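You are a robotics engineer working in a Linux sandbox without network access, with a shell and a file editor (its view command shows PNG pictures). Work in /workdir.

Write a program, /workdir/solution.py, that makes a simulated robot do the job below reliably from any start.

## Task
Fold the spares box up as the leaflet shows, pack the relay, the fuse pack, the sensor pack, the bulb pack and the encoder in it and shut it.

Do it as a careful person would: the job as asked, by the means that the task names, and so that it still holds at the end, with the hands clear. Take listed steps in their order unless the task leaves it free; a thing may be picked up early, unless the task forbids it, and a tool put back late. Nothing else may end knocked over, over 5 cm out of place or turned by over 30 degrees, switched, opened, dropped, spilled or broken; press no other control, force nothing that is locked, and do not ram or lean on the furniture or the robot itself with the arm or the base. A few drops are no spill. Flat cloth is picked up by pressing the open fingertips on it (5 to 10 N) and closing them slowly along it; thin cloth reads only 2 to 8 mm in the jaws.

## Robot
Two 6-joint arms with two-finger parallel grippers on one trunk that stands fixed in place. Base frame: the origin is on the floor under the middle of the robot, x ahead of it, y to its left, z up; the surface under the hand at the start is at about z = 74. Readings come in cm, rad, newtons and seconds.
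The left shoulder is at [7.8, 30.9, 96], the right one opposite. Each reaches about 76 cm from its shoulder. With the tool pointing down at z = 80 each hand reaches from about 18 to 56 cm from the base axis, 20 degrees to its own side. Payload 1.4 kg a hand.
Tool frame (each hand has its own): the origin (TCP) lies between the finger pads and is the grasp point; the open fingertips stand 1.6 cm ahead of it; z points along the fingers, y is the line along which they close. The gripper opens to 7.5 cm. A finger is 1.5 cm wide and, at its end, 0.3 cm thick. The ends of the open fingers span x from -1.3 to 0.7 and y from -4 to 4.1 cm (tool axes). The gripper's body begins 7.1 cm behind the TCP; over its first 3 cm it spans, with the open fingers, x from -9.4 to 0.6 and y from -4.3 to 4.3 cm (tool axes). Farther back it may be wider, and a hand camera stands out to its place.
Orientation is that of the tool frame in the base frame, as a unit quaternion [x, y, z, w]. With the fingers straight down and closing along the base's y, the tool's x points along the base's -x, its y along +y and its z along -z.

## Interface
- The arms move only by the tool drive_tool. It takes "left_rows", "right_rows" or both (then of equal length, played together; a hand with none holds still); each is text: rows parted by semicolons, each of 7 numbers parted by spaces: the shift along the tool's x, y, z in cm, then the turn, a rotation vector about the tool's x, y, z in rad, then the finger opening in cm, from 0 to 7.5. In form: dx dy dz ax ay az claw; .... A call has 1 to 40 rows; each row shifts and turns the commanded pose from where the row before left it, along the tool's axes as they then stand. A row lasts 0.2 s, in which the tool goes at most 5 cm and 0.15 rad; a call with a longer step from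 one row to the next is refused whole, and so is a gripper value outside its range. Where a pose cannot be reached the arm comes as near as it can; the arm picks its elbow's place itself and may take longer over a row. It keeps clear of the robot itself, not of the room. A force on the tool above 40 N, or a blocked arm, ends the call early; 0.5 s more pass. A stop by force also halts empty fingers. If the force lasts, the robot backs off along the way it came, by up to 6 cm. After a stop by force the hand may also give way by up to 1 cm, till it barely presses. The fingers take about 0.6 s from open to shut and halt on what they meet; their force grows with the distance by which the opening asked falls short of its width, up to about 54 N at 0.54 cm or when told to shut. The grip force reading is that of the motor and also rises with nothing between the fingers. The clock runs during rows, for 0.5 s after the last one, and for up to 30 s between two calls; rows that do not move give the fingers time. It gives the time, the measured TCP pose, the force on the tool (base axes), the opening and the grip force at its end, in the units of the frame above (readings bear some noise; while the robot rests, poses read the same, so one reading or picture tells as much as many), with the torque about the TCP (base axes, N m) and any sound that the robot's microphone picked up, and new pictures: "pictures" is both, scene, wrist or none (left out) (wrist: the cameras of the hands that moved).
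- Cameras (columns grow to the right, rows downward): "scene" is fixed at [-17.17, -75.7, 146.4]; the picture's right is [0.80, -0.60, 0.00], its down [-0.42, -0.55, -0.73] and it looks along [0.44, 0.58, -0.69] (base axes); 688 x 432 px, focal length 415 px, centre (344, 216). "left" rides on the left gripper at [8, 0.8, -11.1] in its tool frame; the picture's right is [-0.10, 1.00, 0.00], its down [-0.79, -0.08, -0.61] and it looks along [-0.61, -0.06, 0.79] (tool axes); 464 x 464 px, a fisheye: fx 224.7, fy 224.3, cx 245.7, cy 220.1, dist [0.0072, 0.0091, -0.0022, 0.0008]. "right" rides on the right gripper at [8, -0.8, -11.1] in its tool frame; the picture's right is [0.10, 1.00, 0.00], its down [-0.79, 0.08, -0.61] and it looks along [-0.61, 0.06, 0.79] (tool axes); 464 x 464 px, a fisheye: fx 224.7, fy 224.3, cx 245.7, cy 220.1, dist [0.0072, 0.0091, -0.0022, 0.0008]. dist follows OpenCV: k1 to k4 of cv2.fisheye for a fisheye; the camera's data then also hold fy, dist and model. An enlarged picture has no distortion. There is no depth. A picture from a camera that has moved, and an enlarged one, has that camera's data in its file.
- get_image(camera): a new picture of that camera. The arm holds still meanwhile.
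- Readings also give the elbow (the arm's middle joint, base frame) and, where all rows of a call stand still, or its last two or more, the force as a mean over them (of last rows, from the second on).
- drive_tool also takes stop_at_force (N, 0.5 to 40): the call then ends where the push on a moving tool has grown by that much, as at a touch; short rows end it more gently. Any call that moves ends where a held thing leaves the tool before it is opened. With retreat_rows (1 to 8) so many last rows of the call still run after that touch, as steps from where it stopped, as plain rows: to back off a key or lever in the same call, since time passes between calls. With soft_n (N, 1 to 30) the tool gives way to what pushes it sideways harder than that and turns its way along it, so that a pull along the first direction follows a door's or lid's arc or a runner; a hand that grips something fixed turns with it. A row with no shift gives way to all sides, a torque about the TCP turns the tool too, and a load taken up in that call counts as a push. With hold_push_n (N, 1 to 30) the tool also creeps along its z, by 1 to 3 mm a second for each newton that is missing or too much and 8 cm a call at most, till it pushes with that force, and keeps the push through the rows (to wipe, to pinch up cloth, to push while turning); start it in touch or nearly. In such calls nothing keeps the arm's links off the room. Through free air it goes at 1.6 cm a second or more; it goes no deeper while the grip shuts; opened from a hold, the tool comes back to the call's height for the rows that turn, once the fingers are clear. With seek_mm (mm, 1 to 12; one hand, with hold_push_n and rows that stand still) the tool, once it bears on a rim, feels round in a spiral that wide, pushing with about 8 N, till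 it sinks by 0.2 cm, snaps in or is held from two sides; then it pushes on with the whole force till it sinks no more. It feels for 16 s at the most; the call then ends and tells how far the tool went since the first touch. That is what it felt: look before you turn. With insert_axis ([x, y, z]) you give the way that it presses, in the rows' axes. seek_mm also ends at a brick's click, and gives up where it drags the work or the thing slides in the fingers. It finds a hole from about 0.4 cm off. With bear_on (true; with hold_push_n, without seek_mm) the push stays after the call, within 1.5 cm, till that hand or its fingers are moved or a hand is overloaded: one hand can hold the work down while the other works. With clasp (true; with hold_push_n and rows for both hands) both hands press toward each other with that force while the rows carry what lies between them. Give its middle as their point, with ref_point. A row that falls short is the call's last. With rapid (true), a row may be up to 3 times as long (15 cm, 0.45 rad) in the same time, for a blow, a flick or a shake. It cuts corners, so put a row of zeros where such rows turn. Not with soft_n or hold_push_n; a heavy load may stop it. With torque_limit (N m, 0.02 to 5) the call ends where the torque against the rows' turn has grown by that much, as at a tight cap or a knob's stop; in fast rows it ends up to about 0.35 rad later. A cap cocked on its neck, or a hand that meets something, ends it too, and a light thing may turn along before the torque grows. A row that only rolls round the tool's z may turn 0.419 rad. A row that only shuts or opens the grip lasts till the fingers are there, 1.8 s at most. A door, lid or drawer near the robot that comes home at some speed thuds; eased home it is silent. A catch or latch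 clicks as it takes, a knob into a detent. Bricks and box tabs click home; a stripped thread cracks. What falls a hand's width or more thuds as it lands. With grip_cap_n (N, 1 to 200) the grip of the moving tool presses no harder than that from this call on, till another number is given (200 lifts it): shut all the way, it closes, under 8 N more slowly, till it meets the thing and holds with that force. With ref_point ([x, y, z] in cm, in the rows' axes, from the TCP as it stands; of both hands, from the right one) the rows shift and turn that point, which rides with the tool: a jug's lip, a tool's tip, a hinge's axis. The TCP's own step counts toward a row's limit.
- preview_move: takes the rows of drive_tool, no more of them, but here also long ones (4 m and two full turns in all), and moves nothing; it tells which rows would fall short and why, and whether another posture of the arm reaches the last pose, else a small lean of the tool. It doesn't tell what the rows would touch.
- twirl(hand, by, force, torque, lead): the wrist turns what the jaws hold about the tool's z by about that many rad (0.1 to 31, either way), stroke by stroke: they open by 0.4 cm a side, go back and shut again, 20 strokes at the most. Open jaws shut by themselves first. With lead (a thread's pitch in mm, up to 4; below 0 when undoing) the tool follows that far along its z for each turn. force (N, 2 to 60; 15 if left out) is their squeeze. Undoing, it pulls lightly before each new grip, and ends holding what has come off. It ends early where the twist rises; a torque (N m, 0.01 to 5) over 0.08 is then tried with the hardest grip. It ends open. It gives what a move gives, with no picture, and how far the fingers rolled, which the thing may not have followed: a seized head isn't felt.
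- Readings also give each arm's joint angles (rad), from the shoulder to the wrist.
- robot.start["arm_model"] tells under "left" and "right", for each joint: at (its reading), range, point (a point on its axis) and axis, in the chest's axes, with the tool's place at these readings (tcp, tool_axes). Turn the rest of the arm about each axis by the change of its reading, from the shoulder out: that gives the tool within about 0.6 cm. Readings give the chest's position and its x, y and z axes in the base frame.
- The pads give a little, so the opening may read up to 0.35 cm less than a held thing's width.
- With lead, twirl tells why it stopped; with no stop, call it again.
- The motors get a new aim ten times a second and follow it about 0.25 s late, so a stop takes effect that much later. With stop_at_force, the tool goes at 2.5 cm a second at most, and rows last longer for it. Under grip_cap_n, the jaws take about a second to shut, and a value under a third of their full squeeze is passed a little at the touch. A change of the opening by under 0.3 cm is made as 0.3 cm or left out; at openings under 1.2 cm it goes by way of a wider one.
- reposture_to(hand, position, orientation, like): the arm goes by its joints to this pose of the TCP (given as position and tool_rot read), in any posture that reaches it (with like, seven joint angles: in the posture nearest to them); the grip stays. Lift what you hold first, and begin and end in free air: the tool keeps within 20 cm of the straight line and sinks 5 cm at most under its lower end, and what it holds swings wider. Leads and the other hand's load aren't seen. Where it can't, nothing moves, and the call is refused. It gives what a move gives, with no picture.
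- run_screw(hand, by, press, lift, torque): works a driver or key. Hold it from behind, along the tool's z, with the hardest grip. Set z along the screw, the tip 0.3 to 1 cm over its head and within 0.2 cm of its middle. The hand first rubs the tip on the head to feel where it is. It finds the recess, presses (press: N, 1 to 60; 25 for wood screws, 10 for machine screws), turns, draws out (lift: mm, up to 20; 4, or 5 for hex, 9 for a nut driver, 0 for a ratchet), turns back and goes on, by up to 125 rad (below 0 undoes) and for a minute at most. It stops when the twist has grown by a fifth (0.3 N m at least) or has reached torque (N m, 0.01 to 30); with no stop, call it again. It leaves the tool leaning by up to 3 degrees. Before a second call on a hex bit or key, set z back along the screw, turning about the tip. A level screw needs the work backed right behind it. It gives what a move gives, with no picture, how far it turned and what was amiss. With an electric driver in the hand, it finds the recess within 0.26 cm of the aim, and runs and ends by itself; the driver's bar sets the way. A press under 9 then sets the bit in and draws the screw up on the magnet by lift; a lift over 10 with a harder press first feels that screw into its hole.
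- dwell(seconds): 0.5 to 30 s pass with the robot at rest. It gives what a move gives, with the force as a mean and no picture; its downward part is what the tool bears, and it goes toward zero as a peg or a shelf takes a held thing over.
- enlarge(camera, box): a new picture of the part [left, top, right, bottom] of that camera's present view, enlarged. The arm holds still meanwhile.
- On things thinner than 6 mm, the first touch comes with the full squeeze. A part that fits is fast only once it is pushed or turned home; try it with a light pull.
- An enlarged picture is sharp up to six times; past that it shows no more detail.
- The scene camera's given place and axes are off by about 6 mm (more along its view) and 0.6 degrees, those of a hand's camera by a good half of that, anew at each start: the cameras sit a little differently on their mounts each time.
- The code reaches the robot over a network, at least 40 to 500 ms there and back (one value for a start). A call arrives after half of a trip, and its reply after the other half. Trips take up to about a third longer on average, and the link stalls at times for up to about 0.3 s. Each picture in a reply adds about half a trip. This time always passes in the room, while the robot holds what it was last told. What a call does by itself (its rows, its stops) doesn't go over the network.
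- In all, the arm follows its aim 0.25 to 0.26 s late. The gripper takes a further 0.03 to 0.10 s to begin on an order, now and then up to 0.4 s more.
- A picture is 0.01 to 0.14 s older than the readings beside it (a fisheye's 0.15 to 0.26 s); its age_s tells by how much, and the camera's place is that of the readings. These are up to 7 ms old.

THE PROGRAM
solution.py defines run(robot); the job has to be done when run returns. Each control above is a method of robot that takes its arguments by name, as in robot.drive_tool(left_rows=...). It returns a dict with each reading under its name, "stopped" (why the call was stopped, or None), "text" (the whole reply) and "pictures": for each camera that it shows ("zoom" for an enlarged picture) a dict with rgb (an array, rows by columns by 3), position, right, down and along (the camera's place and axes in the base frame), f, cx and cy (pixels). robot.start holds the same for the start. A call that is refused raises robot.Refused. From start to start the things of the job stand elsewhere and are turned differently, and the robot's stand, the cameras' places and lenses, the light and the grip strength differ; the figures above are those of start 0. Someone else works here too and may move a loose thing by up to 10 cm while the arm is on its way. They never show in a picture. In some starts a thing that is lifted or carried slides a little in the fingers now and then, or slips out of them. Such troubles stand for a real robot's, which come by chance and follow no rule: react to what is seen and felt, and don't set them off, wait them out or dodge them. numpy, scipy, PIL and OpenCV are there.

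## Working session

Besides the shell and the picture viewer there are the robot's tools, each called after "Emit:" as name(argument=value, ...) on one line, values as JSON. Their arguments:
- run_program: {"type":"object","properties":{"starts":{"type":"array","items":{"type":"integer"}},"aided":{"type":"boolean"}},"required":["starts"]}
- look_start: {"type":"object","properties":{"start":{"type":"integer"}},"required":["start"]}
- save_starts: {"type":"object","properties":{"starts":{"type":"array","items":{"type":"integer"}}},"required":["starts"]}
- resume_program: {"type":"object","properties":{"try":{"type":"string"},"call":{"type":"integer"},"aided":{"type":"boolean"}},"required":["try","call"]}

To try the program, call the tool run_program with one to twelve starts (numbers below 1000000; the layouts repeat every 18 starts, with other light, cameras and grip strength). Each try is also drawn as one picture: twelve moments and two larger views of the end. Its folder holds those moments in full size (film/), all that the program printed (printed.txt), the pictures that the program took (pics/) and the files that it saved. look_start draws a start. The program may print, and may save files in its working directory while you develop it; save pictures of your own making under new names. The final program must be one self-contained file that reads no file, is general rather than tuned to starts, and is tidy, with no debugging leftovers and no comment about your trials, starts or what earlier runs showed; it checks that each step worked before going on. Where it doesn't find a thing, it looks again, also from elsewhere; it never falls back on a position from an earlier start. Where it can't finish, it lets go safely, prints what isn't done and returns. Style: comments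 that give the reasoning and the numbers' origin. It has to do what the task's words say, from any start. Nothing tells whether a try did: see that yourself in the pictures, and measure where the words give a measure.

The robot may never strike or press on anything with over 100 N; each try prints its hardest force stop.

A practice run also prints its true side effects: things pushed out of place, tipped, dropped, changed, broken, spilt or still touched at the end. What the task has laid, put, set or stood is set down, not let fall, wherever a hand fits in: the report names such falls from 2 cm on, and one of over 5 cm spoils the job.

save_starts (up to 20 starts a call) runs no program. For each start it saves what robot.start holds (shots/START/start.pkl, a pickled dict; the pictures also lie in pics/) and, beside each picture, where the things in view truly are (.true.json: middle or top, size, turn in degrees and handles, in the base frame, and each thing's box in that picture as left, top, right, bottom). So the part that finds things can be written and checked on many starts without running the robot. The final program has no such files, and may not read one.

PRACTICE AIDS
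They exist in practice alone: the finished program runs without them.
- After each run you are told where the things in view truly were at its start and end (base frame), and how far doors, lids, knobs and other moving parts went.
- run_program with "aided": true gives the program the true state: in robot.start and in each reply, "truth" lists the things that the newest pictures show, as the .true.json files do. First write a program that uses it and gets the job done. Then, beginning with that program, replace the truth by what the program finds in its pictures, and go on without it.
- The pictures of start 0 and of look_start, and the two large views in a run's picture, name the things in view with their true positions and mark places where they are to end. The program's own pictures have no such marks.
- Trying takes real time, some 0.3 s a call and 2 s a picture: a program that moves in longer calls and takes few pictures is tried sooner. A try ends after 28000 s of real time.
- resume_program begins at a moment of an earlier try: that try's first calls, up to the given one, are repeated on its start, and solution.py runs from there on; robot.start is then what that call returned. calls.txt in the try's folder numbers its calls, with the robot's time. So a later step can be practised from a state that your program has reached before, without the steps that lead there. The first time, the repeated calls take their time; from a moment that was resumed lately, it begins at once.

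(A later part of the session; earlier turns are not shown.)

```bash
cd /workdir; sed -n 1,400p src/j_job.py
```

```text
# ---------------------------------------------------------------------------------------------------- the job
# A crease that has been bent to some angle springs back to 55 % of what that angle exceeds 14 degrees by, or to 64 %
# if it was held there this long (s). So a wall has to go to about 150 degrees to stand upright by itself.
SETTING = 10
EARS = ["left back ear", "right back ear", "left front ear", "right front ear"]


class Job:
    def __init__(self, robot):
        self.hands = Hands(robot)
        self.planner = Planner(self.hands)
        self.packed = {}                   # the items in the box, by name, with their poses in its frame
        self.tried = (None,)               # the key of the way that was chosen last

    @property
    def box(self):
        return self.hands.box

    def until(self, done, step, review, tries=6):
        """Repeats a step till it is done. When it fails, the hands draw back, `review` looks how things stand, and the
        way that failed counts as dearer from then on."""
        while not done():
            try:
                step()
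            except Failed as failure:
                print("   FAILED", failure)  # dbg
                tries -= 1
                if not tries:
                    raise
                self.planner.spurned.append(self.tried)
                self.hands.withdraw()
                review()

    # ------------------------------------------------------------------------------------------------ looking
    def look(self, h, ranges={}, slack=1.5, rival=None, sure=True):
        """Corrects the box's place, and the angles of the named creases within their ranges, from the hand's picture;
        or takes the angles of `rival`, if they fit better. Returns the view if the box's edges agree with the result
        and, if it has to be `sure`, with no other."""
        view = self.hands.picture(h)

        def fit(box, free, slack):
            box = search(view, box, slack, free)
            # Creases that were never touched are flat; the others, and the ears of a standing wall, may have given a little.
            touched = abs(box.angles) + np.isin(NAMES, EARS) * box.angles[PARENT] > 1
            fine, points, bad = refine(view, box, .1, np.where(np.isin(NAMES, ",".join(free).split(",")), 20, np.where(touched, 2, .01)))
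            good = len(points[0]) if points else 0
            # Brown print on a leaflet passes for card by its colour, so the edges count too, each like 20 pixels.
            return view.agreement(box, True) + 20 * (good - 3 * bad), good - bad, fine, free

        for slack, least in ((slack, 25), (10, 50)):       # somebody may have moved the box by 10 cm
            fits = [fit(self.box, ranges, slack)] + ([fit(self.box.bent(rival), {}, slack)] if rival else [])
            _, support, box, free = max(fits, key=lambda result: result[0])
            if support > least:
                if sure and not decided(view, box, free):
                    return None
                self.hands.box = box
                return view
        return None

    def inspect(self, ranges={}, rival=None, eye=(0, 2, 27)):
        """Looks at the box from a viewpoint near `eye`, and from others if that shows nothing for sure."""
        used, points = [], apply(self.box.base, [(x, y, 3) for x in (-11, 11) for y in (-11, 0, 14)])
        for names, ends in ranges.items():                 # the panels in question count most, wherever they may stand
            name = names.split(",")[-1]
            corners = np.insert(OUTLINE[NAMES.index(name)], 2, 0, 1)
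            points = np.vstack([points] + [self.box.bent(dict.fromkeys(names.split(","), a)).point(name, corners) for a in ends])
        for sure in (True, True, False, False):
            h = self.hands.vantage(points, apply(self.box.base, eye), used)
            view = h and self.look(h, ranges, 3, rival, sure)
            if view:
                return self.notice(view)
            used += [self.hands.arm[h].camera(self.hands.joints(h))[:3, 3]] if h else []
            if not sure:
                ranges = {**{n: (40, 93) for n in SIDES if 40 < self.box[n] and self.box["front"] < 80}, **ranges}
        raise Failed("the box can't be made out")

    def sight(self, views, item, reach=np.inf, least=1.3, anywhere=False):
        """Corrects the item's place if the views show it within `reach` of where it was. Only at first may it be among
        what the map takes for things that have to stay."""
        room, others = self.hands.room, [other.cloud() for other in self.hands.loose if other is not item]
        others += [apply(self.box.base, other.cloud()) for other in self.packed.values()]
        wanted = lambda p: (norm(p - item.T[:3, 3]) < reach and lookup(room.inland, p) > -1 and (anywhere or lookup(room.to_things, p) > 0)
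                            and all(norm((p - cloud.mean(0))[:2]) > 2.5 for cloud in others))
        T = find_item(views, item.name, self.box, others, wanted, least)
        if T is not None:                  # of the headings that look alike, the one nearest to the old one is kept
            change = wrapped(2 * (heading(T) - heading(item.T))) / 2 * (item.name != "encoder")
            item.T = pose(turn(Z, heading(item.T) + change), T[:3, 3])
        return T is not None

    def notice(self, view):
        """Keeps track of loose items that happen to be in plain sight, since somebody may move them."""
        for item in self.hands.loose:
            before = item.T
            if norm(before[:3, 3] - view.T[:3, 3]) < 45 and self.sight([view], item, 12, 1.45):
                if norm(item.T[:3, 3] - before[:3, 3]) < 2 or np.isfinite(self.box.hit(view.T[:3, 3], unit(item.T[None, :3, 3] - view.T[:3, 3]))).any():
                    item.T = before

    def seek(self, item, anywhere=False):
        """Looks for an item from over its last place, and then all over the table. Returns the views."""
        hands, last, views = self.hands, item.T[:3, 3], []
        places = GRID[10::36, 10::36].reshape(-1, 3)
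        places = places[lookup(hands.room.inland, places) > 3]
        for place in [last, last, *places[np.argsort(norm(places - last))]]:
            h = hands.vantage(place + 7 * np.array([X, -X, Y, -Y]), place + 26 * Z, [view.T[:3, 3] for view in views])
            views += [hands.picture(h)] if h else []
            if h and self.sight(views[-1:], item, least=1.3 if anywhere or item.name == "encoder" else 1.1, anywhere=anywhere):
                return views
        # One that has fallen may stand on its edge and fit its outline poorly; then it is where most pictures put it.
        if not anywhere and self.sight(views, item, least=1.05):
            return views
        raise Failed("the %s is not in sight" % item.name)

    def take_stock(self):
        hands = self.hands
        views = survey(hands)
        for name in SIZES:
            item = Item(name, pose(p=apply(self.box.base, -20 * Y)))
            if not self.sight(views, item, anywhere=True):
                views += self.seek(item, anywhere=True)
            hands.loose.append(item)
        hands.room = Room(views, self.box, hands.loose)

    # ------------------------------------------------------------------------------------------------ getting there
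    def plan(self, ways, holders=list):
        """A way for the step and one to hold the box for it. If there is no good one as things lie, the box is first
        drawn to a better place, and items that are in the way are carried off."""
        hands, planner = self.hands, self.planner
        for draws in range(4):
            choices = ways(), holders()
            # The balls that wrap the hand are a little generous, so once the box has been moved a tight way will do.
            here = first_of(planner.choose(*choices, self.box.base[None], litter=hands.litter(), spare=spare) for spare in (.3, -.1)[:1 + draws])
            # A way with upright hands, well inside their reach, costs about 3, and so does such a holder.
            safe = here and planner.footing(self.box.base) > planner.FOOTING
            if draws == 3 or safe and here.cost < 4.5 + 3 * bool(here.holder):
                break
            # The box won't get to a new place exactly, so that has to leave more room; more still if it has missed one.
            stuck = np.vstack([NOTHING] + [item.cloud() for item in hands.loose if item.stuck])
            bases, effort, grip = planner.places(stuck)
            there = first_of(planner.choose(*choices, bases, effort, stuck, lambda place: not place or grip(place), spare)
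                             for spare in ((.7,) if here else (1.2, .7, .3, 0)[not draws:]))
            if not there or safe and here.cost < there.cost + 1:
                break
            goal, drawer = bases[there.place], grip(there.place) if there.place else None
            print("  plan: here %s there %.1f" % (here and round(here.cost, 1), there.cost), there.way.key)  # dbg
            self.clear([(w, goal) for w in (there.way, there.holder, drawer) if w] + [(drawer, self.box.base)] * bool(drawer),
                       planner.sweep(goal) if drawer else NOTHING)
            if drawer:
                self.draw(drawer, goal)
        if not here:
            raise Failed("the hands can't get to the box")
        self.tried = here.way.key
        print(here.way.key, here.holder and here.holder.key, "cost %.1f" % here.cost)  # dbg
        return here.way, here.holder

    def hover(self, way, base, claw=None, alone=False):
        """Takes the hand to the first pose of its way. Tells whether that was far."""
        hands, h = self.hands, way.hand
        goal, claw = hands.arm[h].solve(base @ way.poses[0]), way.openings[0] if claw is None else claw
        far = norm(goal - hands.joints(h))
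        if far > .05 or abs(claw - hands.claw[h]) > .1:
            hands.travel(h, goal, claw, alone, **{} if hands.carrier else {"grip_cap_n": 200})
        return far > .45

    def approach(self, way, second=None):
        """Brings the hand over its work, and the other hand over the `second` way's, and makes sure by a look that
        the box is still where these ways fit."""
        hands, ways = self.hands, [way, second] if second else [way]
        for again in (False, True):
            if not second:
                hands.park(OTHER[way.hand])
            far = [self.hover(w, self.box.base, alone=w is second) for w in ways]
            if again or not any(far):
                return
            before, view = self.box.base, self.look(way.hand) or second and self.look(second.hand)
            self.notice(view) if view else self.inspect()
            if any(np.isinf(self.planner.costs([w], self.box.base[None], 0)) or self.planner.gap(w, self.box.base, hands.litter()) < -.8 for w in ways):
                raise Failed("the box or an item has been moved")
            if view and norm(self.box.base[:3, 3] - before[:3, 3]) < 1.5:
                return

    def bear(self, h, T, point, force, aside=np.zeros(3)):
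        """Sets the hand down on the card before it pushes: the aim for a push lies well to one side of the spot.
        Returns the force that it bears with."""
        # The force is reckoned from the motors, so friction and a fast ramp can take it to the robot's limit of 40 N.
        for share in (1, .8, .65):
            push = np.outer([0, 0, .3, 1], aside) - np.outer([2, 2, .6 * force, force], share * Z)
            if not self.hands.follow(h, [T] * 4, push=(push, point), step=1.2):
                return share * force
        raise Failed("the %s hand can't bear on the card" % h)

    def grasp(self, way):
        """Comes down astride a wall and shuts on it."""
        self.hands.settle(way.hand, self.box.base @ way.poses[1])
        self.hands.follow(way.hand, self.box.base @ blend(way.poses[1], way.poses[2], [.3, .6, 1, 1]), [3.5, 2, 0, 0], still=2)
        if not .1 < self.hands.opening(way.hand) < (1.5 if way.name == "front" else .7):
            raise Failed("the %s is not between the fingers" % way.name)

    def let_go(self, way):
        hands, base = self.hands, self.box.base
        if isinstance(way, Hold):
            hands.follow(way.hand, base @ way.poses[[2, 2, 2]], [0, 0, 1.5], step=2.5)
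        # On its way up, the arm stays a centimetre or two under its aim.
        hands.follow(way.hand, base @ [way.poses[1], raised(way.poses[0], 1)], way.openings[1::-1], step=3)

    def draw(self, way, goal):
        """Draws the box to `goal` by one of its walls, held 0.4 cm high so that the hand can't press it on the table."""
        hands, h, self.tried = self.hands, way.hand, way.key
        print("draw", way.key, goal[:2, 3], "%.0f" % heading(goal))  # dbg
        before = self.box.base
        self.approach(way)
        base = self.box.base
        if norm(base[:3, 3] - before[:3, 3]) > 2 or cdist(hands.litter()[:, :2], self.planner.sweep(goal)[len(FACE):, :2]).min(initial=9) < .3:
            raise Failed("the box or an item has been moved")
        self.grasp(way)
        if not hands.follow(h, raised(blend(base, goal, np.linspace(0, 1, 7)) @ way.poses[2], .4), step=1.5):
            hands.settle(h, goal @ way.poses[2])
        hands.box = Box(hands.pose(h) @ inv(way.poses[2]), self.box.angles).flat()
        self.let_go(way)
        self.look(h, slack=3) or self.inspect()

    def both(self, ways, holders):
        """Plans a step for two hands, brings them to their places, and holds the box down with one of them."""
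        hands = self.hands
        way, holder = self.plan(ways, holders)
        if holder is None:
            self.approach(way)
            return way, holder
        self.approach(holder, way)
        if isinstance(holder, Hold):
            self.grasp(holder)
            holder.force = self.bear(holder.hand, self.box.base @ holder.poses[2], TIP, holder.force)
        else:
            # On the narrow top of the front wall, a push toward the lid keeps the fingers from sliding off outward.
            high = holder.stands[0, 2] > 1
            hands.settle(holder.hand, self.box.base @ raised(holder.poses[1], 1), within=.15 if high else .4)
            self.bear(holder.hand, self.box.base @ raised(holder.poses[1], -.2), holder.point, holder.force, 2.5 * high * self.box.base[:3, 1])
            print("     holder at", apply(inv(self.box.base) @ hands.pose(holder.hand), holder.point))  # dbg
        self.look(way.hand)
        return way, holder

    def shove(self, way, first, last, stride, most, tries=4):
        """Pushes along the way's path against a crease. The arm yields by about 1 cm for every 2 N, so it goes by
        strides, and after each the push is corrected, by `most` N at most, for what the fingertip is off. Returns the
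        angle that the tip has got to."""
        hands, h, base = self.hands, way.hand, self.box.base
        tips = apply(base @ way.path, way.points)
        goal, reached, forward, aside = first, first, 0.0, np.zeros(3)
        for _ in range(3 * (last - first) // stride + tries):
            part = np.r_[goal + 3:min(reached + stride, last):3, max(goal, min(reached + stride, last))]
            goal, ahead = part[-1], rotate(base, way.ahead[part])
            push = rotate(base, way.pushes[part]) + forward * ahead + aside
            if hands.follow(h, base @ way.path[part], way.claws[part], (push, way.points[part]), step=1.5):
                raise Failed("the %s hand was stopped at the %s" % (h, way.name))
            tip = apply(hands.pose(h), way.points[goal])
            reached = max(reached, norm(tips[:goal + 1] - tip).argmin())
            lag, off = (tips[goal] - tip) @ ahead[-1], tips[reached] - tip
            off -= off @ ahead[-1] * ahead[-1]
            forward, aside = np.clip(forward + 1.2 * lag, -5, most), np.clip(aside + off, -4, 4)
            print("    goal %.0f at %.0f lag %.1f off" % (way.angles[goal], way.angles[reached], lag), (tip - tips[goal]) @ base[:3, :3], "fw %.1f op %.1f g%.0f" % (forward, hands.opening(h), hands.now[h + "_gripper_force"]))  # dbg
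            if goal == last and lag < .3:
                break
        return way.angles[reached]

    def get_under(self, way):
        """Gets a fingertip under a panel's raised edge."""
        h, base = way.hand, self.box.base
        self.hands.settle(h, base @ raised(way.poses[1], .7), within=.25)
        self.hands.follow(h, base @ way.poses[1], still=1)
        self.hands.follow(h, base @ way.path[0], way.claws[0], (rotate(base, way.pushes[0]), way.points[0]), step=1.5, still=1)
        if way.name == "front": self.tell(way, "under")  # dbg

    def push_up(self, way, first, last):
        """Pushes a wall up by the panel beyond it, along this part of the way's path."""
        base, rise = self.box.base, np.r_[first:last:3, last]
        if self.hands.follow(way.hand, base @ way.path[rise], way.claws[rise], (rotate(base, way.pushes[rise]), TIP), step=1.5):
            raise Failed("the %s hand was stopped at the %s wall" % (way.hand, way.name))
        self.tell(way, "up")  # dbg

    # ------------------------------------------------------------------------------------------------ walls and ears
    def pin(self, way, force, tilt, opening, claw=None, on=-1, **options):
        """Tilts and closes the hand while its inner finger pins the card where it is. The push bears on the point
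        `on`, from -1 at the inner finger to 1 at the outer one."""
        tilt, opening = np.broadcast_arrays(np.atleast_1d(tilt), opening)
        # With both tips down the push is shared; it passes to the inner one as the outer one rises.
        point = way.finger(opening, np.interp(tilt, [-2, 3], [-.6, -1]) + on + 1)
        return self.hands.follow(way.hand, self.box.base @ way.at(tilt, opening, -way.inset, -.4), opening if claw is None else claw,
                                 (-force * Z, point), step=1.2, **options)

    def lift(self, way, force):
        """A flap that lies too flat to get behind is taken up by friction: the outer pad presses on its edge with 12 N,
        and the hand tilts and closes so that the pad follows the edge's arc."""
        hands, length, angle = self.hands, way.length, way.angle
        touch = way.inset + length * cos(angle)
        for force in force * np.array([.92, .8, .7]):      # the pad's first touch jolts the force toward the robot's limit
            if not (self.pin(way, force, way.level, touch + .1, still=1) or self.pin(way, force, way.level, touch, touch - 1, still=3, grip_cap_n=12)):
                break
        self.tell(way, "edge %.2f" % touch)  # dbg
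        inset = np.clip(hands.opening(way.hand) + .1 - length * cos(angle), way.inset - .6, way.inset + .6)
        a = np.arange(angle + 4, 80, 4)
        x, z, up = length * cos(a) + inset, length * sin(a) - CARD / 2, length * sin(angle) - CARD / 2
        opening = np.sqrt(x * x + z * z - up * up)
        tilt = atan(z, x) - atan(up, opening)
        return self.pin(way, force, tilt[tilt < way.tilt], opening[tilt < way.tilt], opening[tilt < way.tilt] - .9)

    def hook(self, way, force, last):
        """The outer finger closes on a raised flap till it stands, then climbs its back and bends it over to `last`."""
        a, level = np.linspace(80, last, 10), np.arange(OPEN, way.inset + .9, -.5)
        r = np.interp(a, [80, 130], [1, min(way.length - 1.3, (way.inset * sin(way.tilt) - .1) / sin(140 - way.tilt))])
        x, z = r * cos(a) + CARD * sin(a) + way.inset, r * sin(a) - CARD * cos(a) - CARD / 2
        tilt, opening = np.minimum(np.r_[0 * level, atan(z, x)], way.tilt), np.r_[level, np.maximum(np.hypot(x, z), 1.3)]
        return self.pin(way, force, tilt, opening, on=np.interp(np.r_[0 * level, a], [135, 165], [-1, -.55]), grip_cap_n=15, still=1)

    def fold(self, goals, stations=(-5, -2.5, 0, 2.5, 5), tilts=(49, 42, 35, 28)):
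        """Folds flaps up, pass by pass. `goals` has for each the angle that it is to stay at, and the one that it is
        bent to. A flap that falls short again and again is bent farther each time, and in the end may stay a little lower."""
        hands, short, least = self.hands, Counter(), {name: goal[0] for name, goal in goals.items()}
        creases = {name: "top,inner" if name == "top" else name for name in goals}
        todo = lambda: [n for n in goals if self.box[creases[n]] < least[n]]
        ranges = lambda name: {creases[name]: (0, 30 if name == "top" else 95)}
        review = lambda name: self.inspect(ranges(name), eye=(0, 20 * ("flap" in goals), 27))

        def once():
            way, _ = self.plan(lambda: [way for n in todo() for way in combinations(
                Fold, self.box, name=[n], station=[s * (.6 if "wing" in n else 1) for s in stations], tilt=tilts, **Astride.CHOICES)])
            h, hooks, (enough, last) = way.hand, way.angle >= way.HOOKS, goals[way.name]
            self.approach(way)
            hands.settle(h, self.box.base @ way.at(-2, OPEN, -way.inset, 1), within=.15)
            force = self.bear(h, self.box.base @ way.at(way.level, OPEN, -way.inset, -.4), way.finger(OPEN, -.6), way.force)
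            stopped = self.hook(way, force, last + 4 * min(short[way.name], 2)) if hooks else self.lift(way, force)
            if stopped:
                hands.play(h, hands.aim[h], OPEN, still=2)
            else:
                self.tell(way, "bent")  # dbg
                hands.wait(SETTING if hooks or way.name == "top" else 3)
            # The hand opens with a light hold on the card, and rises straight off it so as not to drag it along.
            along = rotate(inv(self.box.base @ way.frame), hands.pose(h)[:3, 2])
            tilt = atan(along[0], -along[2])
            if not stopped:
                self.pin(way, 10, tilt, np.linspace(hands.opening(h), OPEN, 4)[1:])
            away = [*way.at([tilt, tilt, tilt, tilt / 2], OPEN, -way.inset, [.15, 1.5, 3, 7]), way.poses[-1] if hooks else way.at(-2, OPEN, -way.inset, 7)]
            hands.follow(h, self.box.base @ away, OPEN)
            self.look(h, ranges(way.name), 3) or review(way.name)
            short[way.name] += enough - 14 < way.angle
            least[way.name] = enough - 2 * np.clip(short[way.name] - 1, 0, 3)
            if way.name not in todo():
                least[way.name] = enough - 6       # from now on only a knock counts, not the scatter of the pictures
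            elif self.box[way.creases] < way.angle + 2:
                raise Failed("the %s does not stay up" % way.name)

        # Work on one flap may knock another down, so they are all looked at again at the end.
        for names in ([], goals if len(goals) > 1 else []):
            for name in names:
                review(name)
            self.until(lambda: not todo(), once, lambda: review(self.tried[1] if self.tried[0] == "Fold" else todo()[0]), 12)

    def pins(self, spots, force):
        return combinations(Press, self.hands.arm, self.box.base, force, spot=spots, **Press.CHOICES)

    def fold_ears(self):
        hands, todo = self.hands, lambda: [n for n in EARS if self.box[n] < 73]
        # The box is pinned by its base, or by a panel that still lies flat.
        spots = [(x, y, CARD / 2) for x in (-4, 0, 4) for y in (-4, 0, 4)] + [(0, y, CARD / 2) for y in (-10.5, 10.5, 17)]

        def once():
            way, holder = self.both(lambda: combinations(Poke, self.box, name=todo(), **Poke.CHOICES), lambda: self.pins(spots, 18))
            h, base, back = way.hand, self.box.base, np.flatnonzero(way.angles >= 63)[::-3]
            hands.settle(h, base @ way.path[0])
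            self.shove(way, 0, len(way.path) - 1, 12, 8)
            hands.wait(SETTING)
            hands.follow(h, base @ way.path[back], push=(rotate(base, way.pushes[back]) * np.linspace(.6, 0, len(back))[:, None], END), step=2)
            hands.follow(h, base @ way.poses[-1])
            self.let_go(holder)
            hands.box = self.box.bent({way.name: 82})
            self.inspect({way.name: (0, 95), NAMES[PARENT[NAMES.index(way.name)]]: (60, 93)})
            if way.name in todo():
                raise Failed("the %s does not stay in" % way.name)

        self.until(lambda: not todo(), once, lambda: self.inspect({n: (0, 95) for n in todo()}), 8)

    # ------------------------------------------------------------------------------------------------ the front
    def straighten(self, name):
        """A crease's friction holds a side, an ear or a wing anywhere within some 7 degrees; a pinch takes it to the right end."""
        ways = (self.planner.grips([name]) if name in SIDES else
                combinations(Pinch, name=[name], station=[4, 5], **Astride.CHOICES) if name in EARS else
                combinations(Nudge, self.box, name=[name], station=[-2, 0, 2], **Astride.CHOICES))
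        found = self.planner.choose(ways, [], self.box.base[None], litter=self.hands.litter())
        if found:
            print("straighten", found.way.key)  # dbg
            self.approach(found.way)
            self.grasp(found.way)
            self.hands.follow(found.way.hand, self.box.base @ found.way.poses[-1], step=1.5, still=1)
            self.let_go(found.way)
            self.hands.box = self.box.bent({name: min(self.box[name] + 4, 89)})

    def rock(self, way, stiff=False):
        """The tabs meet the base 20 degrees early. Tilted outward, the inner pad draws the wall up and over. Upright
        again, so that it does not jam, a light grip then slides to the wall's foot and drags the tabs into their slots."""
        hands, h, base = self.hands, way.hand, self.box.base
```

```bash
cd /workdir; sed -n 400,770p src/j_job.py; cat src/k_main.py
```

```text
        hands, h, base = self.hands, way.hand, self.box.base

        def squeeze(tilt, height, down, grip):
            hands.follow(h, base @ way.at(tilt, 0, -.34, height), 0, (3 * base[:3, 1] - down * Z, TIP), step=2, still=3, grip_cap_n=grip)
            self.tell(way, "squeeze %d %.1f %d %d" % (tilt, height, down, grip))  # dbg
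            if hands.opening(h) < .3:
                raise Failed("the front wall is not between the fingers")

        for stage in ((-8, 1.6, 0, 200), (0, 1.6, 0, 200), (0, .5, 20, 10), (0, .5, 20, 6), (0, .5, 14, 40), (8, .5, 14, 40)):
            if hands.clicks < 2:
                squeeze(*stage)
        squeeze(0, .8, 0, 20)
        if stiff and hands.clicks < 2:
            # A stiff top keeps the tabs up to 0.3 cm too high, and takes more than a light grip's drag. The front wall
            # can't lean in, so a hard grip that tilts by 16 degrees shears the inner wall down by just that much.
            hands.follow(h, base @ way.at(0, 0, -.34, 1.6), 1.7, (3 * base[:3, 1], TIP), step=2, still=2)
            for tilt in (0, 9, 18):
                squeeze(tilt, 1.6, 8, 200)
            hands.wait(SETTING)
            hands.follow(h, base @ way.at(16, 0, -.34, 1.6), 2.5, still=3)
            hands.follow(h, base @ way.at(0, 0, -.34, 1.6), 4)
        hands.follow(h, hands.pose(h), 5, still=3)
        hands.follow(h, raised(hands.pose(h), 9), grip_cap_n=200)

    def roll(self):
        """The front ears stop the front wall at upright only if a side wall stands true, so the other hand grips one.
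        But an ear that stands out a little over the flat wall would lock it by friction. So till the wall is 18 degrees
        short of upright, that hand leans its side out, which lifts the ear's tip to where the wall can push it in."""
        hands = self.hands
        tilts = [-50] if self.box["front"] < 20 else [-50, -42, -34]       # only a flat hand gets under a low edge
        choices = (lambda: combinations(Roll, self.box, station=[-2, 0, 2], tilt=tilts, **Astride.CHOICES),
                   lambda: self.planner.grips(force=18.0, sway=11))
        self.plan(*choices)
        # The inner wall would come down on an ear that stands farther in than the wall's top is wide.
        for name in [n for n in SIDES if self.box[n] < 82] + [n for n in EARS[2:] if self.box[n] > 94]:
            self.straighten(name)
        way, holder = self.both(*choices)
        hands.clicks, steep = 0, max(way.bent - 6, 0)
        hands.follow(holder.hand, self.box.base @ holder.poses[3], push=(-holder.force * Z, TIP), step=1.2)
        self.tell(holder, "swayed")  # dbg
        self.get_under(way)
        self.push_up(way, 0, steep)
        hands.follow(holder.hand, self.box.base @ holder.poses[2], push=(-holder.force * Z, TIP), step=1.2)
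        self.tell(holder, "righted")  # dbg
        self.push_up(way, steep, way.bent)
        if apply(inv(self.box.base) @ hands.pose(way.hand), way.points[way.bent])[1] < apply(way.path, way.points)[way.bent, 1] - 1.6:
            raise Failed("the front wall does not come up")
        if self.shove(way, way.bent, len(way.path) - 7, 7, 12) < 145:
            raise Failed("the inner wall does not go down")
        self.rock(way, stiff=self.box["top,inner"] > 82)       # bent that far, it has been rolled before and sprung open
        self.let_go(holder)

    def swing(self, way, holder):
        """Swings a wall up by a grip on a panel beyond it, lets its crease set, and lets go where it comes to rest."""
        hands, h = self.hands, way.hand
        self.grasp(way)
        self.tell(way, "gripped")  # dbg
        self.shove(way, 0, len(way.path) - 1, 12, 8)
        hands.wait(SETTING)
        self.tell(way, "swung")  # dbg
        hands.follow(h, self.box.base @ way.rest, step=1.5)
        self.let_go(holder)
        here = hands.pose(h)
        hands.follow(h, [here, here, here @ pose(p=-7 * Z)], [3, 5, 5], step=2)

    def hoist(self):
        way, holder = self.both(lambda: combinations(Hoist, self.box, station=[-2, 0, 2], **Astride.CHOICES),
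                                lambda: self.planner.grips(force=18.0, sway=11))
        self.hands.follow(holder.hand, self.box.base @ holder.poses[3], push=(-holder.force * Z, TIP), step=1.2)
        self.swing(way, holder)

    def seat(self):
        """Presses on the rolled wall's top till its tabs click home."""
        hands = self.hands
        way, _ = self.both(lambda: combinations(Seat, hand=HANDS, station=[-4, 0, 4], sign=[1, -1], lean=[-20, 0, 20]), list)
        hands.settle(way.hand, self.box.base @ raised(way.poses[1], 1), within=.2)
        for force in (8, 16, 24):
            if hands.clicks < 2:
                hands.follow(way.hand, [self.box.base @ raised(way.poses[1], -.3)] * 2, push=(-force * Z, TIP), step=1.2)
        self.let_go(way)

    def close_front(self):
        hands, presses = self.hands, []
        rolled = dict.fromkeys(FRONT[:3] + SIDES + EARS[2:], 90)
        review = lambda: self.inspect({"front": (0, 72), "top,inner": (0, 66)}, rolled, (0, -8, 26))

        def once():
            if self.box["front,top,inner"] < 19:           # a slight bend lets a finger under the strip's edge
                self.fold({"top": (23, 0)}, (-1, 0, 1), (49, 42))
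            if self.box["front"] < 25 and self.box["top,inner"] > Hoist.STEEP:
                self.hoist()
                self.inspect({"front": (0, 72), "top,inner": (0, 66)}, eye=(0, -8, 26))
                if self.box["front"] < 25:
                    raise Failed("the front wall does not stay up")
            if self.box["front"] < 80:
                self.roll()
            elif len(presses) % 2 == 0:
                way, _ = self.both(lambda: combinations(Hold, name=["front"], station=[-2, 0, 2], force=[18.0], **Astride.CHOICES), list)
                presses.append(way)
                self.grasp(way)
                self.rock(way)
            else:
                presses.append(self.seat())
                self.planner.spurned.append(self.tried)
            review()
            if self.box["front"] < 80:
                raise Failed("the front wall springs open")

        self.until(lambda: self.box["front"] >= 80 and (hands.clicks >= 2 or len(presses) > 5), once, review, 8)

    # ------------------------------------------------------------------------------------------------ the items
    def carry(self, item, way, turned, goal, boxed=False):
        """Takes the item up and sets it down at `goal`, which moves along with the box if `boxed`."""
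        hands, h, self.tried = self.hands, way.hand, way.key
        print("carry", item.name, way.key, item.T[:2, 3], "->", goal[:2, 3])  # dbg
        before = item.T
        hands.park(OTHER[h])
        self.hover(way, before @ turned)
        if not self.sight([hands.picture(h)], item, 13, 1.1):
            self.seek(item)
            hands.park(OTHER[h])
        source = item.T @ turned
        print("   seen off by", (inv(before) @ item.T)[:2, 3], "%.0f" % heading(inv(before) @ item.T), hands.robot.item(item))  # dbg
        if np.isinf(self.planner.costs([way], source[None], -3)) or self.planner.gap(way, source, hands.litter(item), self.box) < -.5:
            raise Failed("the %s has been moved" % item.name)
        if norm(hands.pose(h)[:3, 3] - (source @ way.poses[0])[:3, 3]) > 2.5:
            self.hover(way, source)
        hands.settle(h, source @ way.poses[1])
        hands.follow(h, source @ way.poses[2], push=(-Z, TIP), step=1.5)
        if apply(hands.pose(h), TIP)[2] > apply(source @ way.poses[2], TIP)[2] + 1:
            raise Failed("a finger has landed on the %s" % item.name)
        hands.play(h, hands.aim[h], 0, still=1, grip_cap_n=20)
        width = hands.opening(h)
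        print("   width %.2f" % width, "tip", apply(inv(source) @ hands.pose(h), TIP))  # dbg
        hands.loose.remove(item)
        hands.carrier = h
        try:
            held = lambda: hands.opening(h) > 1.2
            if held():
                hands.follow(h, source @ way.poses[[1, 0]], step=2.5)
            if held():
                self.hover(way, goal, 0)
            if held() and boxed:
                slot = inv(self.box.base) @ goal
                self.look(h)
                goal = self.box.base @ slot
            if held():
                hands.settle(h, goal @ way.poses[1], within=.3)
                hands.follow(h, raised(goal @ way.poses[2], -.1), push=(-2 * Z, TIP), step=1.5)
            if not held():
                raise Failed("the %s is not in the fingers" % item.name)
            if apply(hands.pose(h), TIP)[2] > apply(goal @ way.poses[2], TIP)[2] + 1.5:
                raise Failed("the %s has met something on its way down" % item.name)
            hands.play(h, hands.aim[h], hands.opening(h) + 1.1, still=2)
            hands.carrier = None
        finally:
            under = hands.pose(h) @ inv(way.poses[2])
            item.T = pose(turn(Z, heading(under)), [*under[:2, 3], TABLE])
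            hands.loose.append(item)
        hands.follow(h, goal @ way.poses[[1, 0]], step=2.5)
        hands.play(h, hands.aim[h], OPEN, grip_cap_n=200)
        # In the box, a wall or another item may hide it; there it can only lie where the fingers have let it go.
        if not self.sight([hands.picture(h)], item, 4, 1.1) and not boxed:
            self.seek(item)
        print("   put off by", (inv(goal) @ item.T)[:2, 3], hands.robot.item(item))  # dbg

    def rake(self, item):
        hands = self.hands
        cloud = np.vstack([self.box.cloud(), hands.litter(item)])
        # It goes 9 cm, best toward x = 42, the middle of the hands' reach, and to where there is room round it.
        shifts = 9 * turn(Z, np.arange(0, 360, 20.0))[:, 0]
        path = apply(item.T, shifts * np.array([.5, 1])[:, None, None])
        room = np.minimum(hands.room.gap(path), cKDTree(cloud).query(path)[0]) - item.size[0] / 2
        worth = np.minimum(room[1], 5) - abs(path[1, :, 0] - 42)
        ways = [way for k in np.argsort(-worth) if room[:, k].min() > 1
                for way in self.planner.ranked(combinations(Rake, hands.arm, item, shifts[k], **Rake.CHOICES), item.T, 2)[:40]]
        # The balls that wrap the hand are a little generous, so a tight way is better than none.
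        way = next((way for least in (.6, 0, -.6) for way in ways if self.planner.gap(way, item.T, hands.litter(item), self.box) > least), None)
        if way is None:
            raise Failed("the %s is out of reach" % item.name)
        h, self.tried, before = way.hand, way.key, item.T
        print("rake", item.name, way.key, item.T[:2, 3])  # dbg
        hands.park(OTHER[h])
        self.hover(way, item.T)
        self.sight([hands.picture(h)], item, 13, 1.1)
        if norm(item.T[:3, 3] - before[:3, 3]) > 3:
            raise Failed("the %s has been moved" % item.name)
        before = item.T
        print("   ", hands.robot.item(item))  # dbg
        hands.settle(h, before @ raised(way.poses[1], 1.2))
        self.bear(h, before @ way.poses[1], way.point, way.force)
        hands.follow(h, before @ blend(way.poses[1], way.poses[2], [.25, .5, .75, 1]), push=(-way.force * Z, way.point), step=1)
        hands.follow(h, before @ way.poses[2:], step=2)
        item.T = before @ pose(p=way.shift)
        self.sight([hands.picture(h)], item, 13, 1.1) or self.seek(item)
        print("   ", hands.robot.item(item))  # dbg
        if norm(item.T[:3, 3] - before[:3, 3]) < 2:
            raise Failed("the %s does not come along" % item.name)

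    def clear(self, uses, ground):
        """Carries items off that lie on this ground, or in the way of the hands in these uses (way, place of the box)."""
        balls = [self.hands.arm[way.hand].balls(self.hands.arm[way.hand].solve(base @ way.poses), way.openings) for way, base in uses]
        centres = np.vstack([ground] + [c.reshape(-1, 3) for c, _ in balls])
        radii = np.concatenate([np.ones(len(ground))] + [np.tile(r, len(c)) for c, r in balls])
        zone = centres[centres[:, 2] - radii < TABLE + 4]
        movable, moving = [item for item in self.hands.loose if not item.stuck], []
        todo = lambda: [item for item in movable if (cdist(item.cloud(), centres) - radii).min() < 1]

        def once():
            for item in todo():
                found = self.planner.transfer(item, *self.planner.spots(item, zone))
                if found:
                    moving.append(item)
                    return self.carry(item, *found)
            moving.append(todo()[0])
            moving[-1].stuck = True
            self.rake(moving[-1])
            moving[-1].stuck = False

        self.until(lambda: not todo() or len(moving) > 8, once, lambda: self.seek(moving[-1]) if moving else None, 3)

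    def slots(self, item):
        """The free ones of six places in the box, as poses in its frame. Items lie lengthwise from its front to its
        back, clear of where the lid's flap (y below -6.2) and its wings come down."""
        poses = pose(turn(Z, [[90], [-90]]), [(x, y, CARD / 2) for x in (-5, 0, 5) for y in (item.size[0] / 2 - 5.7, 6.9 - item.size[0] / 2)]).reshape(-1, 4, 4)
        taken = np.vstack([other.cloud() for other in self.packed.values()] + [apply(inv(self.box.base), self.hands.litter(item))])
        return poses[[cdist(apply(T, item.points)[:, :2], taken[:, :2]).min(initial=9) > .8 for T in poses]]

    def inside(self, item):
        return (abs(apply(inv(self.box.base), item.cloud())[:, :2] - (0, .7)) < (9.3, 7.7)).all()

    def stow(self, item):
        item.T = inv(self.box.base) @ item.T
        self.hands.loose.remove(item)
        self.packed[item.name] = item

    def pack(self):
        hands, planner, moving, lost = self.hands, self.planner, [], []

        def review():
            self.inspect()
            try:
                self.seek(moving[-1])
            except Failed:                 # it may have fallen behind another item, so those go first
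                lost.append(moving[-1])

        def once():
            moving.append(hands.loose[0])
            if len(moving) > 25:
                raise Failed("the %s does not get into the box" % moving[-1].name)
            for item in sorted(hands.loose, key=lambda item: (lost.count(item), -item.size[0])):
                found = planner.transfer(item, self.box.base @ self.slots(item), boxed=True)
                if found:
                    moving[-1] = item
                    self.carry(item, *found, boxed=True)
                    if not self.inside(item):
                        raise Failed("the %s does not lie in the box" % item.name)
                    return self.stow(item)
                if self.inside(item):          # it has slipped into the box, to where no grip fits
                    return self.stow(item)
            # No grip suits both an item and the box: the item goes by way of a place where one does, or is raked to one.
            item = moving[-1]
            found = planner.by_way(item, self.box.base @ self.slots(item))
            self.carry(item, *found) if found else self.rake(item)

        self.until(lambda: not hands.loose, once, review, 10)

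    # ------------------------------------------------------------------------------------------------ the lid
    def edge(self):
        """Where the middle of the lid's front edge is, in the box's frame."""
        return apply(inv(self.box.base), self.box.point("lid", PIVOT[NAMES.index("flap")]))

    def raise_lid(self):
        """Leaves the lid's edge high enough for a finger to get under it, with the hand clear of the table."""
        hands, review = self.hands, lambda: self.inspect({"back": (0, 45)}, eye=(14, 10, 26))

        def once():
            self.swing(*self.both(lambda: combinations(Raise, self.box, name=["flap", "right wing", "left wing"], station=[-2, 0, 2], **Astride.CHOICES),
                                  lambda: self.planner.grips(force=16.0, height=2.9, stations=(-4, -2))))
            hands.box = self.box.bent({"back": 22})
            review()
            if self.edge()[2] < 4.8:
                raise Failed("the lid does not stay up")

        self.until(lambda: self.edge()[2] >= 4.8, once, review)

    def shutting(self):
        """The ways to shut the lid, and to hold the box for that by the top of its front wall."""
        ways = lambda: combinations(Shut, self.box, station=[-2.5, 0, 2.5], tilt=[-42, -34, -26], **Astride.CHOICES)
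        return ways, lambda: self.pins([(x, -7.82, 4.85) for x in (-2.5, 0, 2.5)], 10) if ways()[0].shared else []

    def tuck(self, way):
        """Once it bears on the front wall, the flap won't slide. So the inner finger pushes it in while it hangs free,
        and the outer one then lowers the lid; if that sinks past its landing, the flap is behind the wall."""
        hands, h, base = self.hands, way.hand, self.box.base
        for opening in (4, 3.6, 3.2):
            openings = np.linspace(OPEN, opening, 3)
            hands.follow(h, base @ [way.tuck(way.NEAR, claw) for claw in openings], openings, step=1, still=2, grip_cap_n=12)
            self.tell(way, "pushed %.1f" % opening)  # dbg
            hands.follow(h, base @ way.tuck(way.LANDS + 6, opening), opening, (-3 * Z, way.finger(opening, 1)), step=1, still=2)
            self.tell(way, "lowered")  # dbg
            if apply(inv(base) @ hands.pose(h), way.finger(hands.opening(h), 1))[2] < way.tips[np.searchsorted(way.angles, way.LANDS), 2] - .05:
                opening = max(hands.opening(h) + 1.2, 5.2)
                return hands.follow(h, base @ way.tuck(way.LANDS + 3, opening), opening, (-3 * Z, way.finger(opening, 1)), step=1)
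            hands.follow(h, base @ [way.tuck(way.LANDS - 3, 5.5), way.tuck(way.NEAR - 3, OPEN)], [5.5, OPEN], step=1, still=2)
        raise Failed("the lid's flap does not go in")

    def press_home(self, way):
        """Presses the lid down, and forward, since the push on its flap has leant the back wall out."""
        hands, h, base = self.hands, way.hand, self.box.base
        for lid, down, forward in ((84, 2, 0), (90, 2, 0), (90, 7, 2), (90, 12, 3)):
            hands.follow(h, base @ way.path[np.searchsorted(way.angles, lid)], OPEN, (-down * Z - forward * base[:3, 1], way.finger(OPEN, 1)), step=1, still=1)
            self.tell(way, "pressed %d" % down)  # dbg
        hands.wait(SETTING)
        hands.follow(h, base @ [raised(way.path[-1], up) for up in (0, 2, 8)], step=1.5, grip_cap_n=200)

    def shut(self):
        hands, shut = self.hands, lambda: self.edge()[1] < -6 and self.edge()[2] < 5.9
        review, strays = lambda: self.inspect({"back": (10, 92), "lid": (0, 92)}, {"back": 90, "lid": 90}, (15, -6, 24)), []
        tucked = lambda: self.box["back,lid"] > 90 + Shut.LANDS + 3

        def once():
            while strays:
                self.straighten(strays.pop())
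            way, holder = self.both(*self.shutting())
            h, (alone, near), ajar = way.hand, np.searchsorted(way.angles, [way.ALONE, way.NEAR]), tucked()
            if holder:
                self.get_under(way)
                self.push_up(way, 0, way.bent)
                strays[:] = SIDES + ["right wing", "left wing"]            # what can stop the lid on its way down
                if self.shove(way, way.bent, alone, 12, 4, tries=0) < way.ALONE - 5:
                    raise Failed("the lid's wings do not go in")
                hands.box = self.box.bent({"back": 90, "lid": way.ALONE, EARS[0]: 90, EARS[1]: 90})
                self.let_go(holder)
                hands.follow(holder.hand, self.box.base @ holder.poses[0] @ pose(p=-6 * Z), step=3)
                hands.travel(holder.hand, PARKED[holder.hand], alone=True)
                self.look(h, {"lid": (35, 65)}, 2)
            else:
                hands.settle(h, self.box.base @ way.path[0])
            self.shove(way, alone if holder else 0, near, 6, 3, tries=1)
            if not ajar:
                hands.box = self.box.bent({"back": 90, "lid": way.NEAR})
            for _ in range(2):
                self.look(h, {"lid": (40, 90)}, 1)
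                if self.box["back,lid"] < 90 + way.NEAR - 12:
                    raise Failed("the lid does not go down")
                hands.settle(h, self.box.base @ way.tuck(way.NEAR, OPEN), within=.2)
            self.tell(way, "tilted")  # dbg
            strays.clear()
            if not (ajar and tucked()):
                self.tuck(way)
            self.press_home(way)
            hands.box = self.box.bent({"back": 90, "lid": 90})
            review()
            if not shut():
                raise Failed("the lid does not stay shut")

        self.until(shut, once, review)

    def steps(self):
        """The leaflet's steps in their order, with the packing before the last."""
        return [("finding the blank and the items", self.take_stock),
                ("folding the sides up", lambda: self.fold(dict.fromkeys(SIDES, (80, 149)))),
                ("turning the ears in", self.fold_ears),
                ("raising the front wall and locking it over the ears", self.close_front),
                # Under 85 degrees a wing catches on its side's top. The flap is left lower, to rub on the front wall and hold the lid.
                ("folding the lid's wings and flap up", lambda: self.fold({"right wing": (87, 155), "left wing": (87, 155), "flap": (72, 137)})),
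                ("raising the lid", self.raise_lid),
                # With the box already where the lid can be shut, it need not be drawn about full.
                ("packing the items", lambda: (self.plan(*self.shutting()), self.pack())),
                ("shutting the lid", self.shut)]


def run(robot):
    job = Job(robot)
    steps = job.steps()
    try:
        while steps:
            steps[0][1]()
            steps.pop(0)
    except Failed as failure:
        print("Not done: %s; %s." % (", ".join(name for name, _ in steps), failure))
    if not steps and job.hands.clicks < 2:
        print("Not sure: the front wall's tabs were not both heard to click home.")
    job.hands.retire()
```

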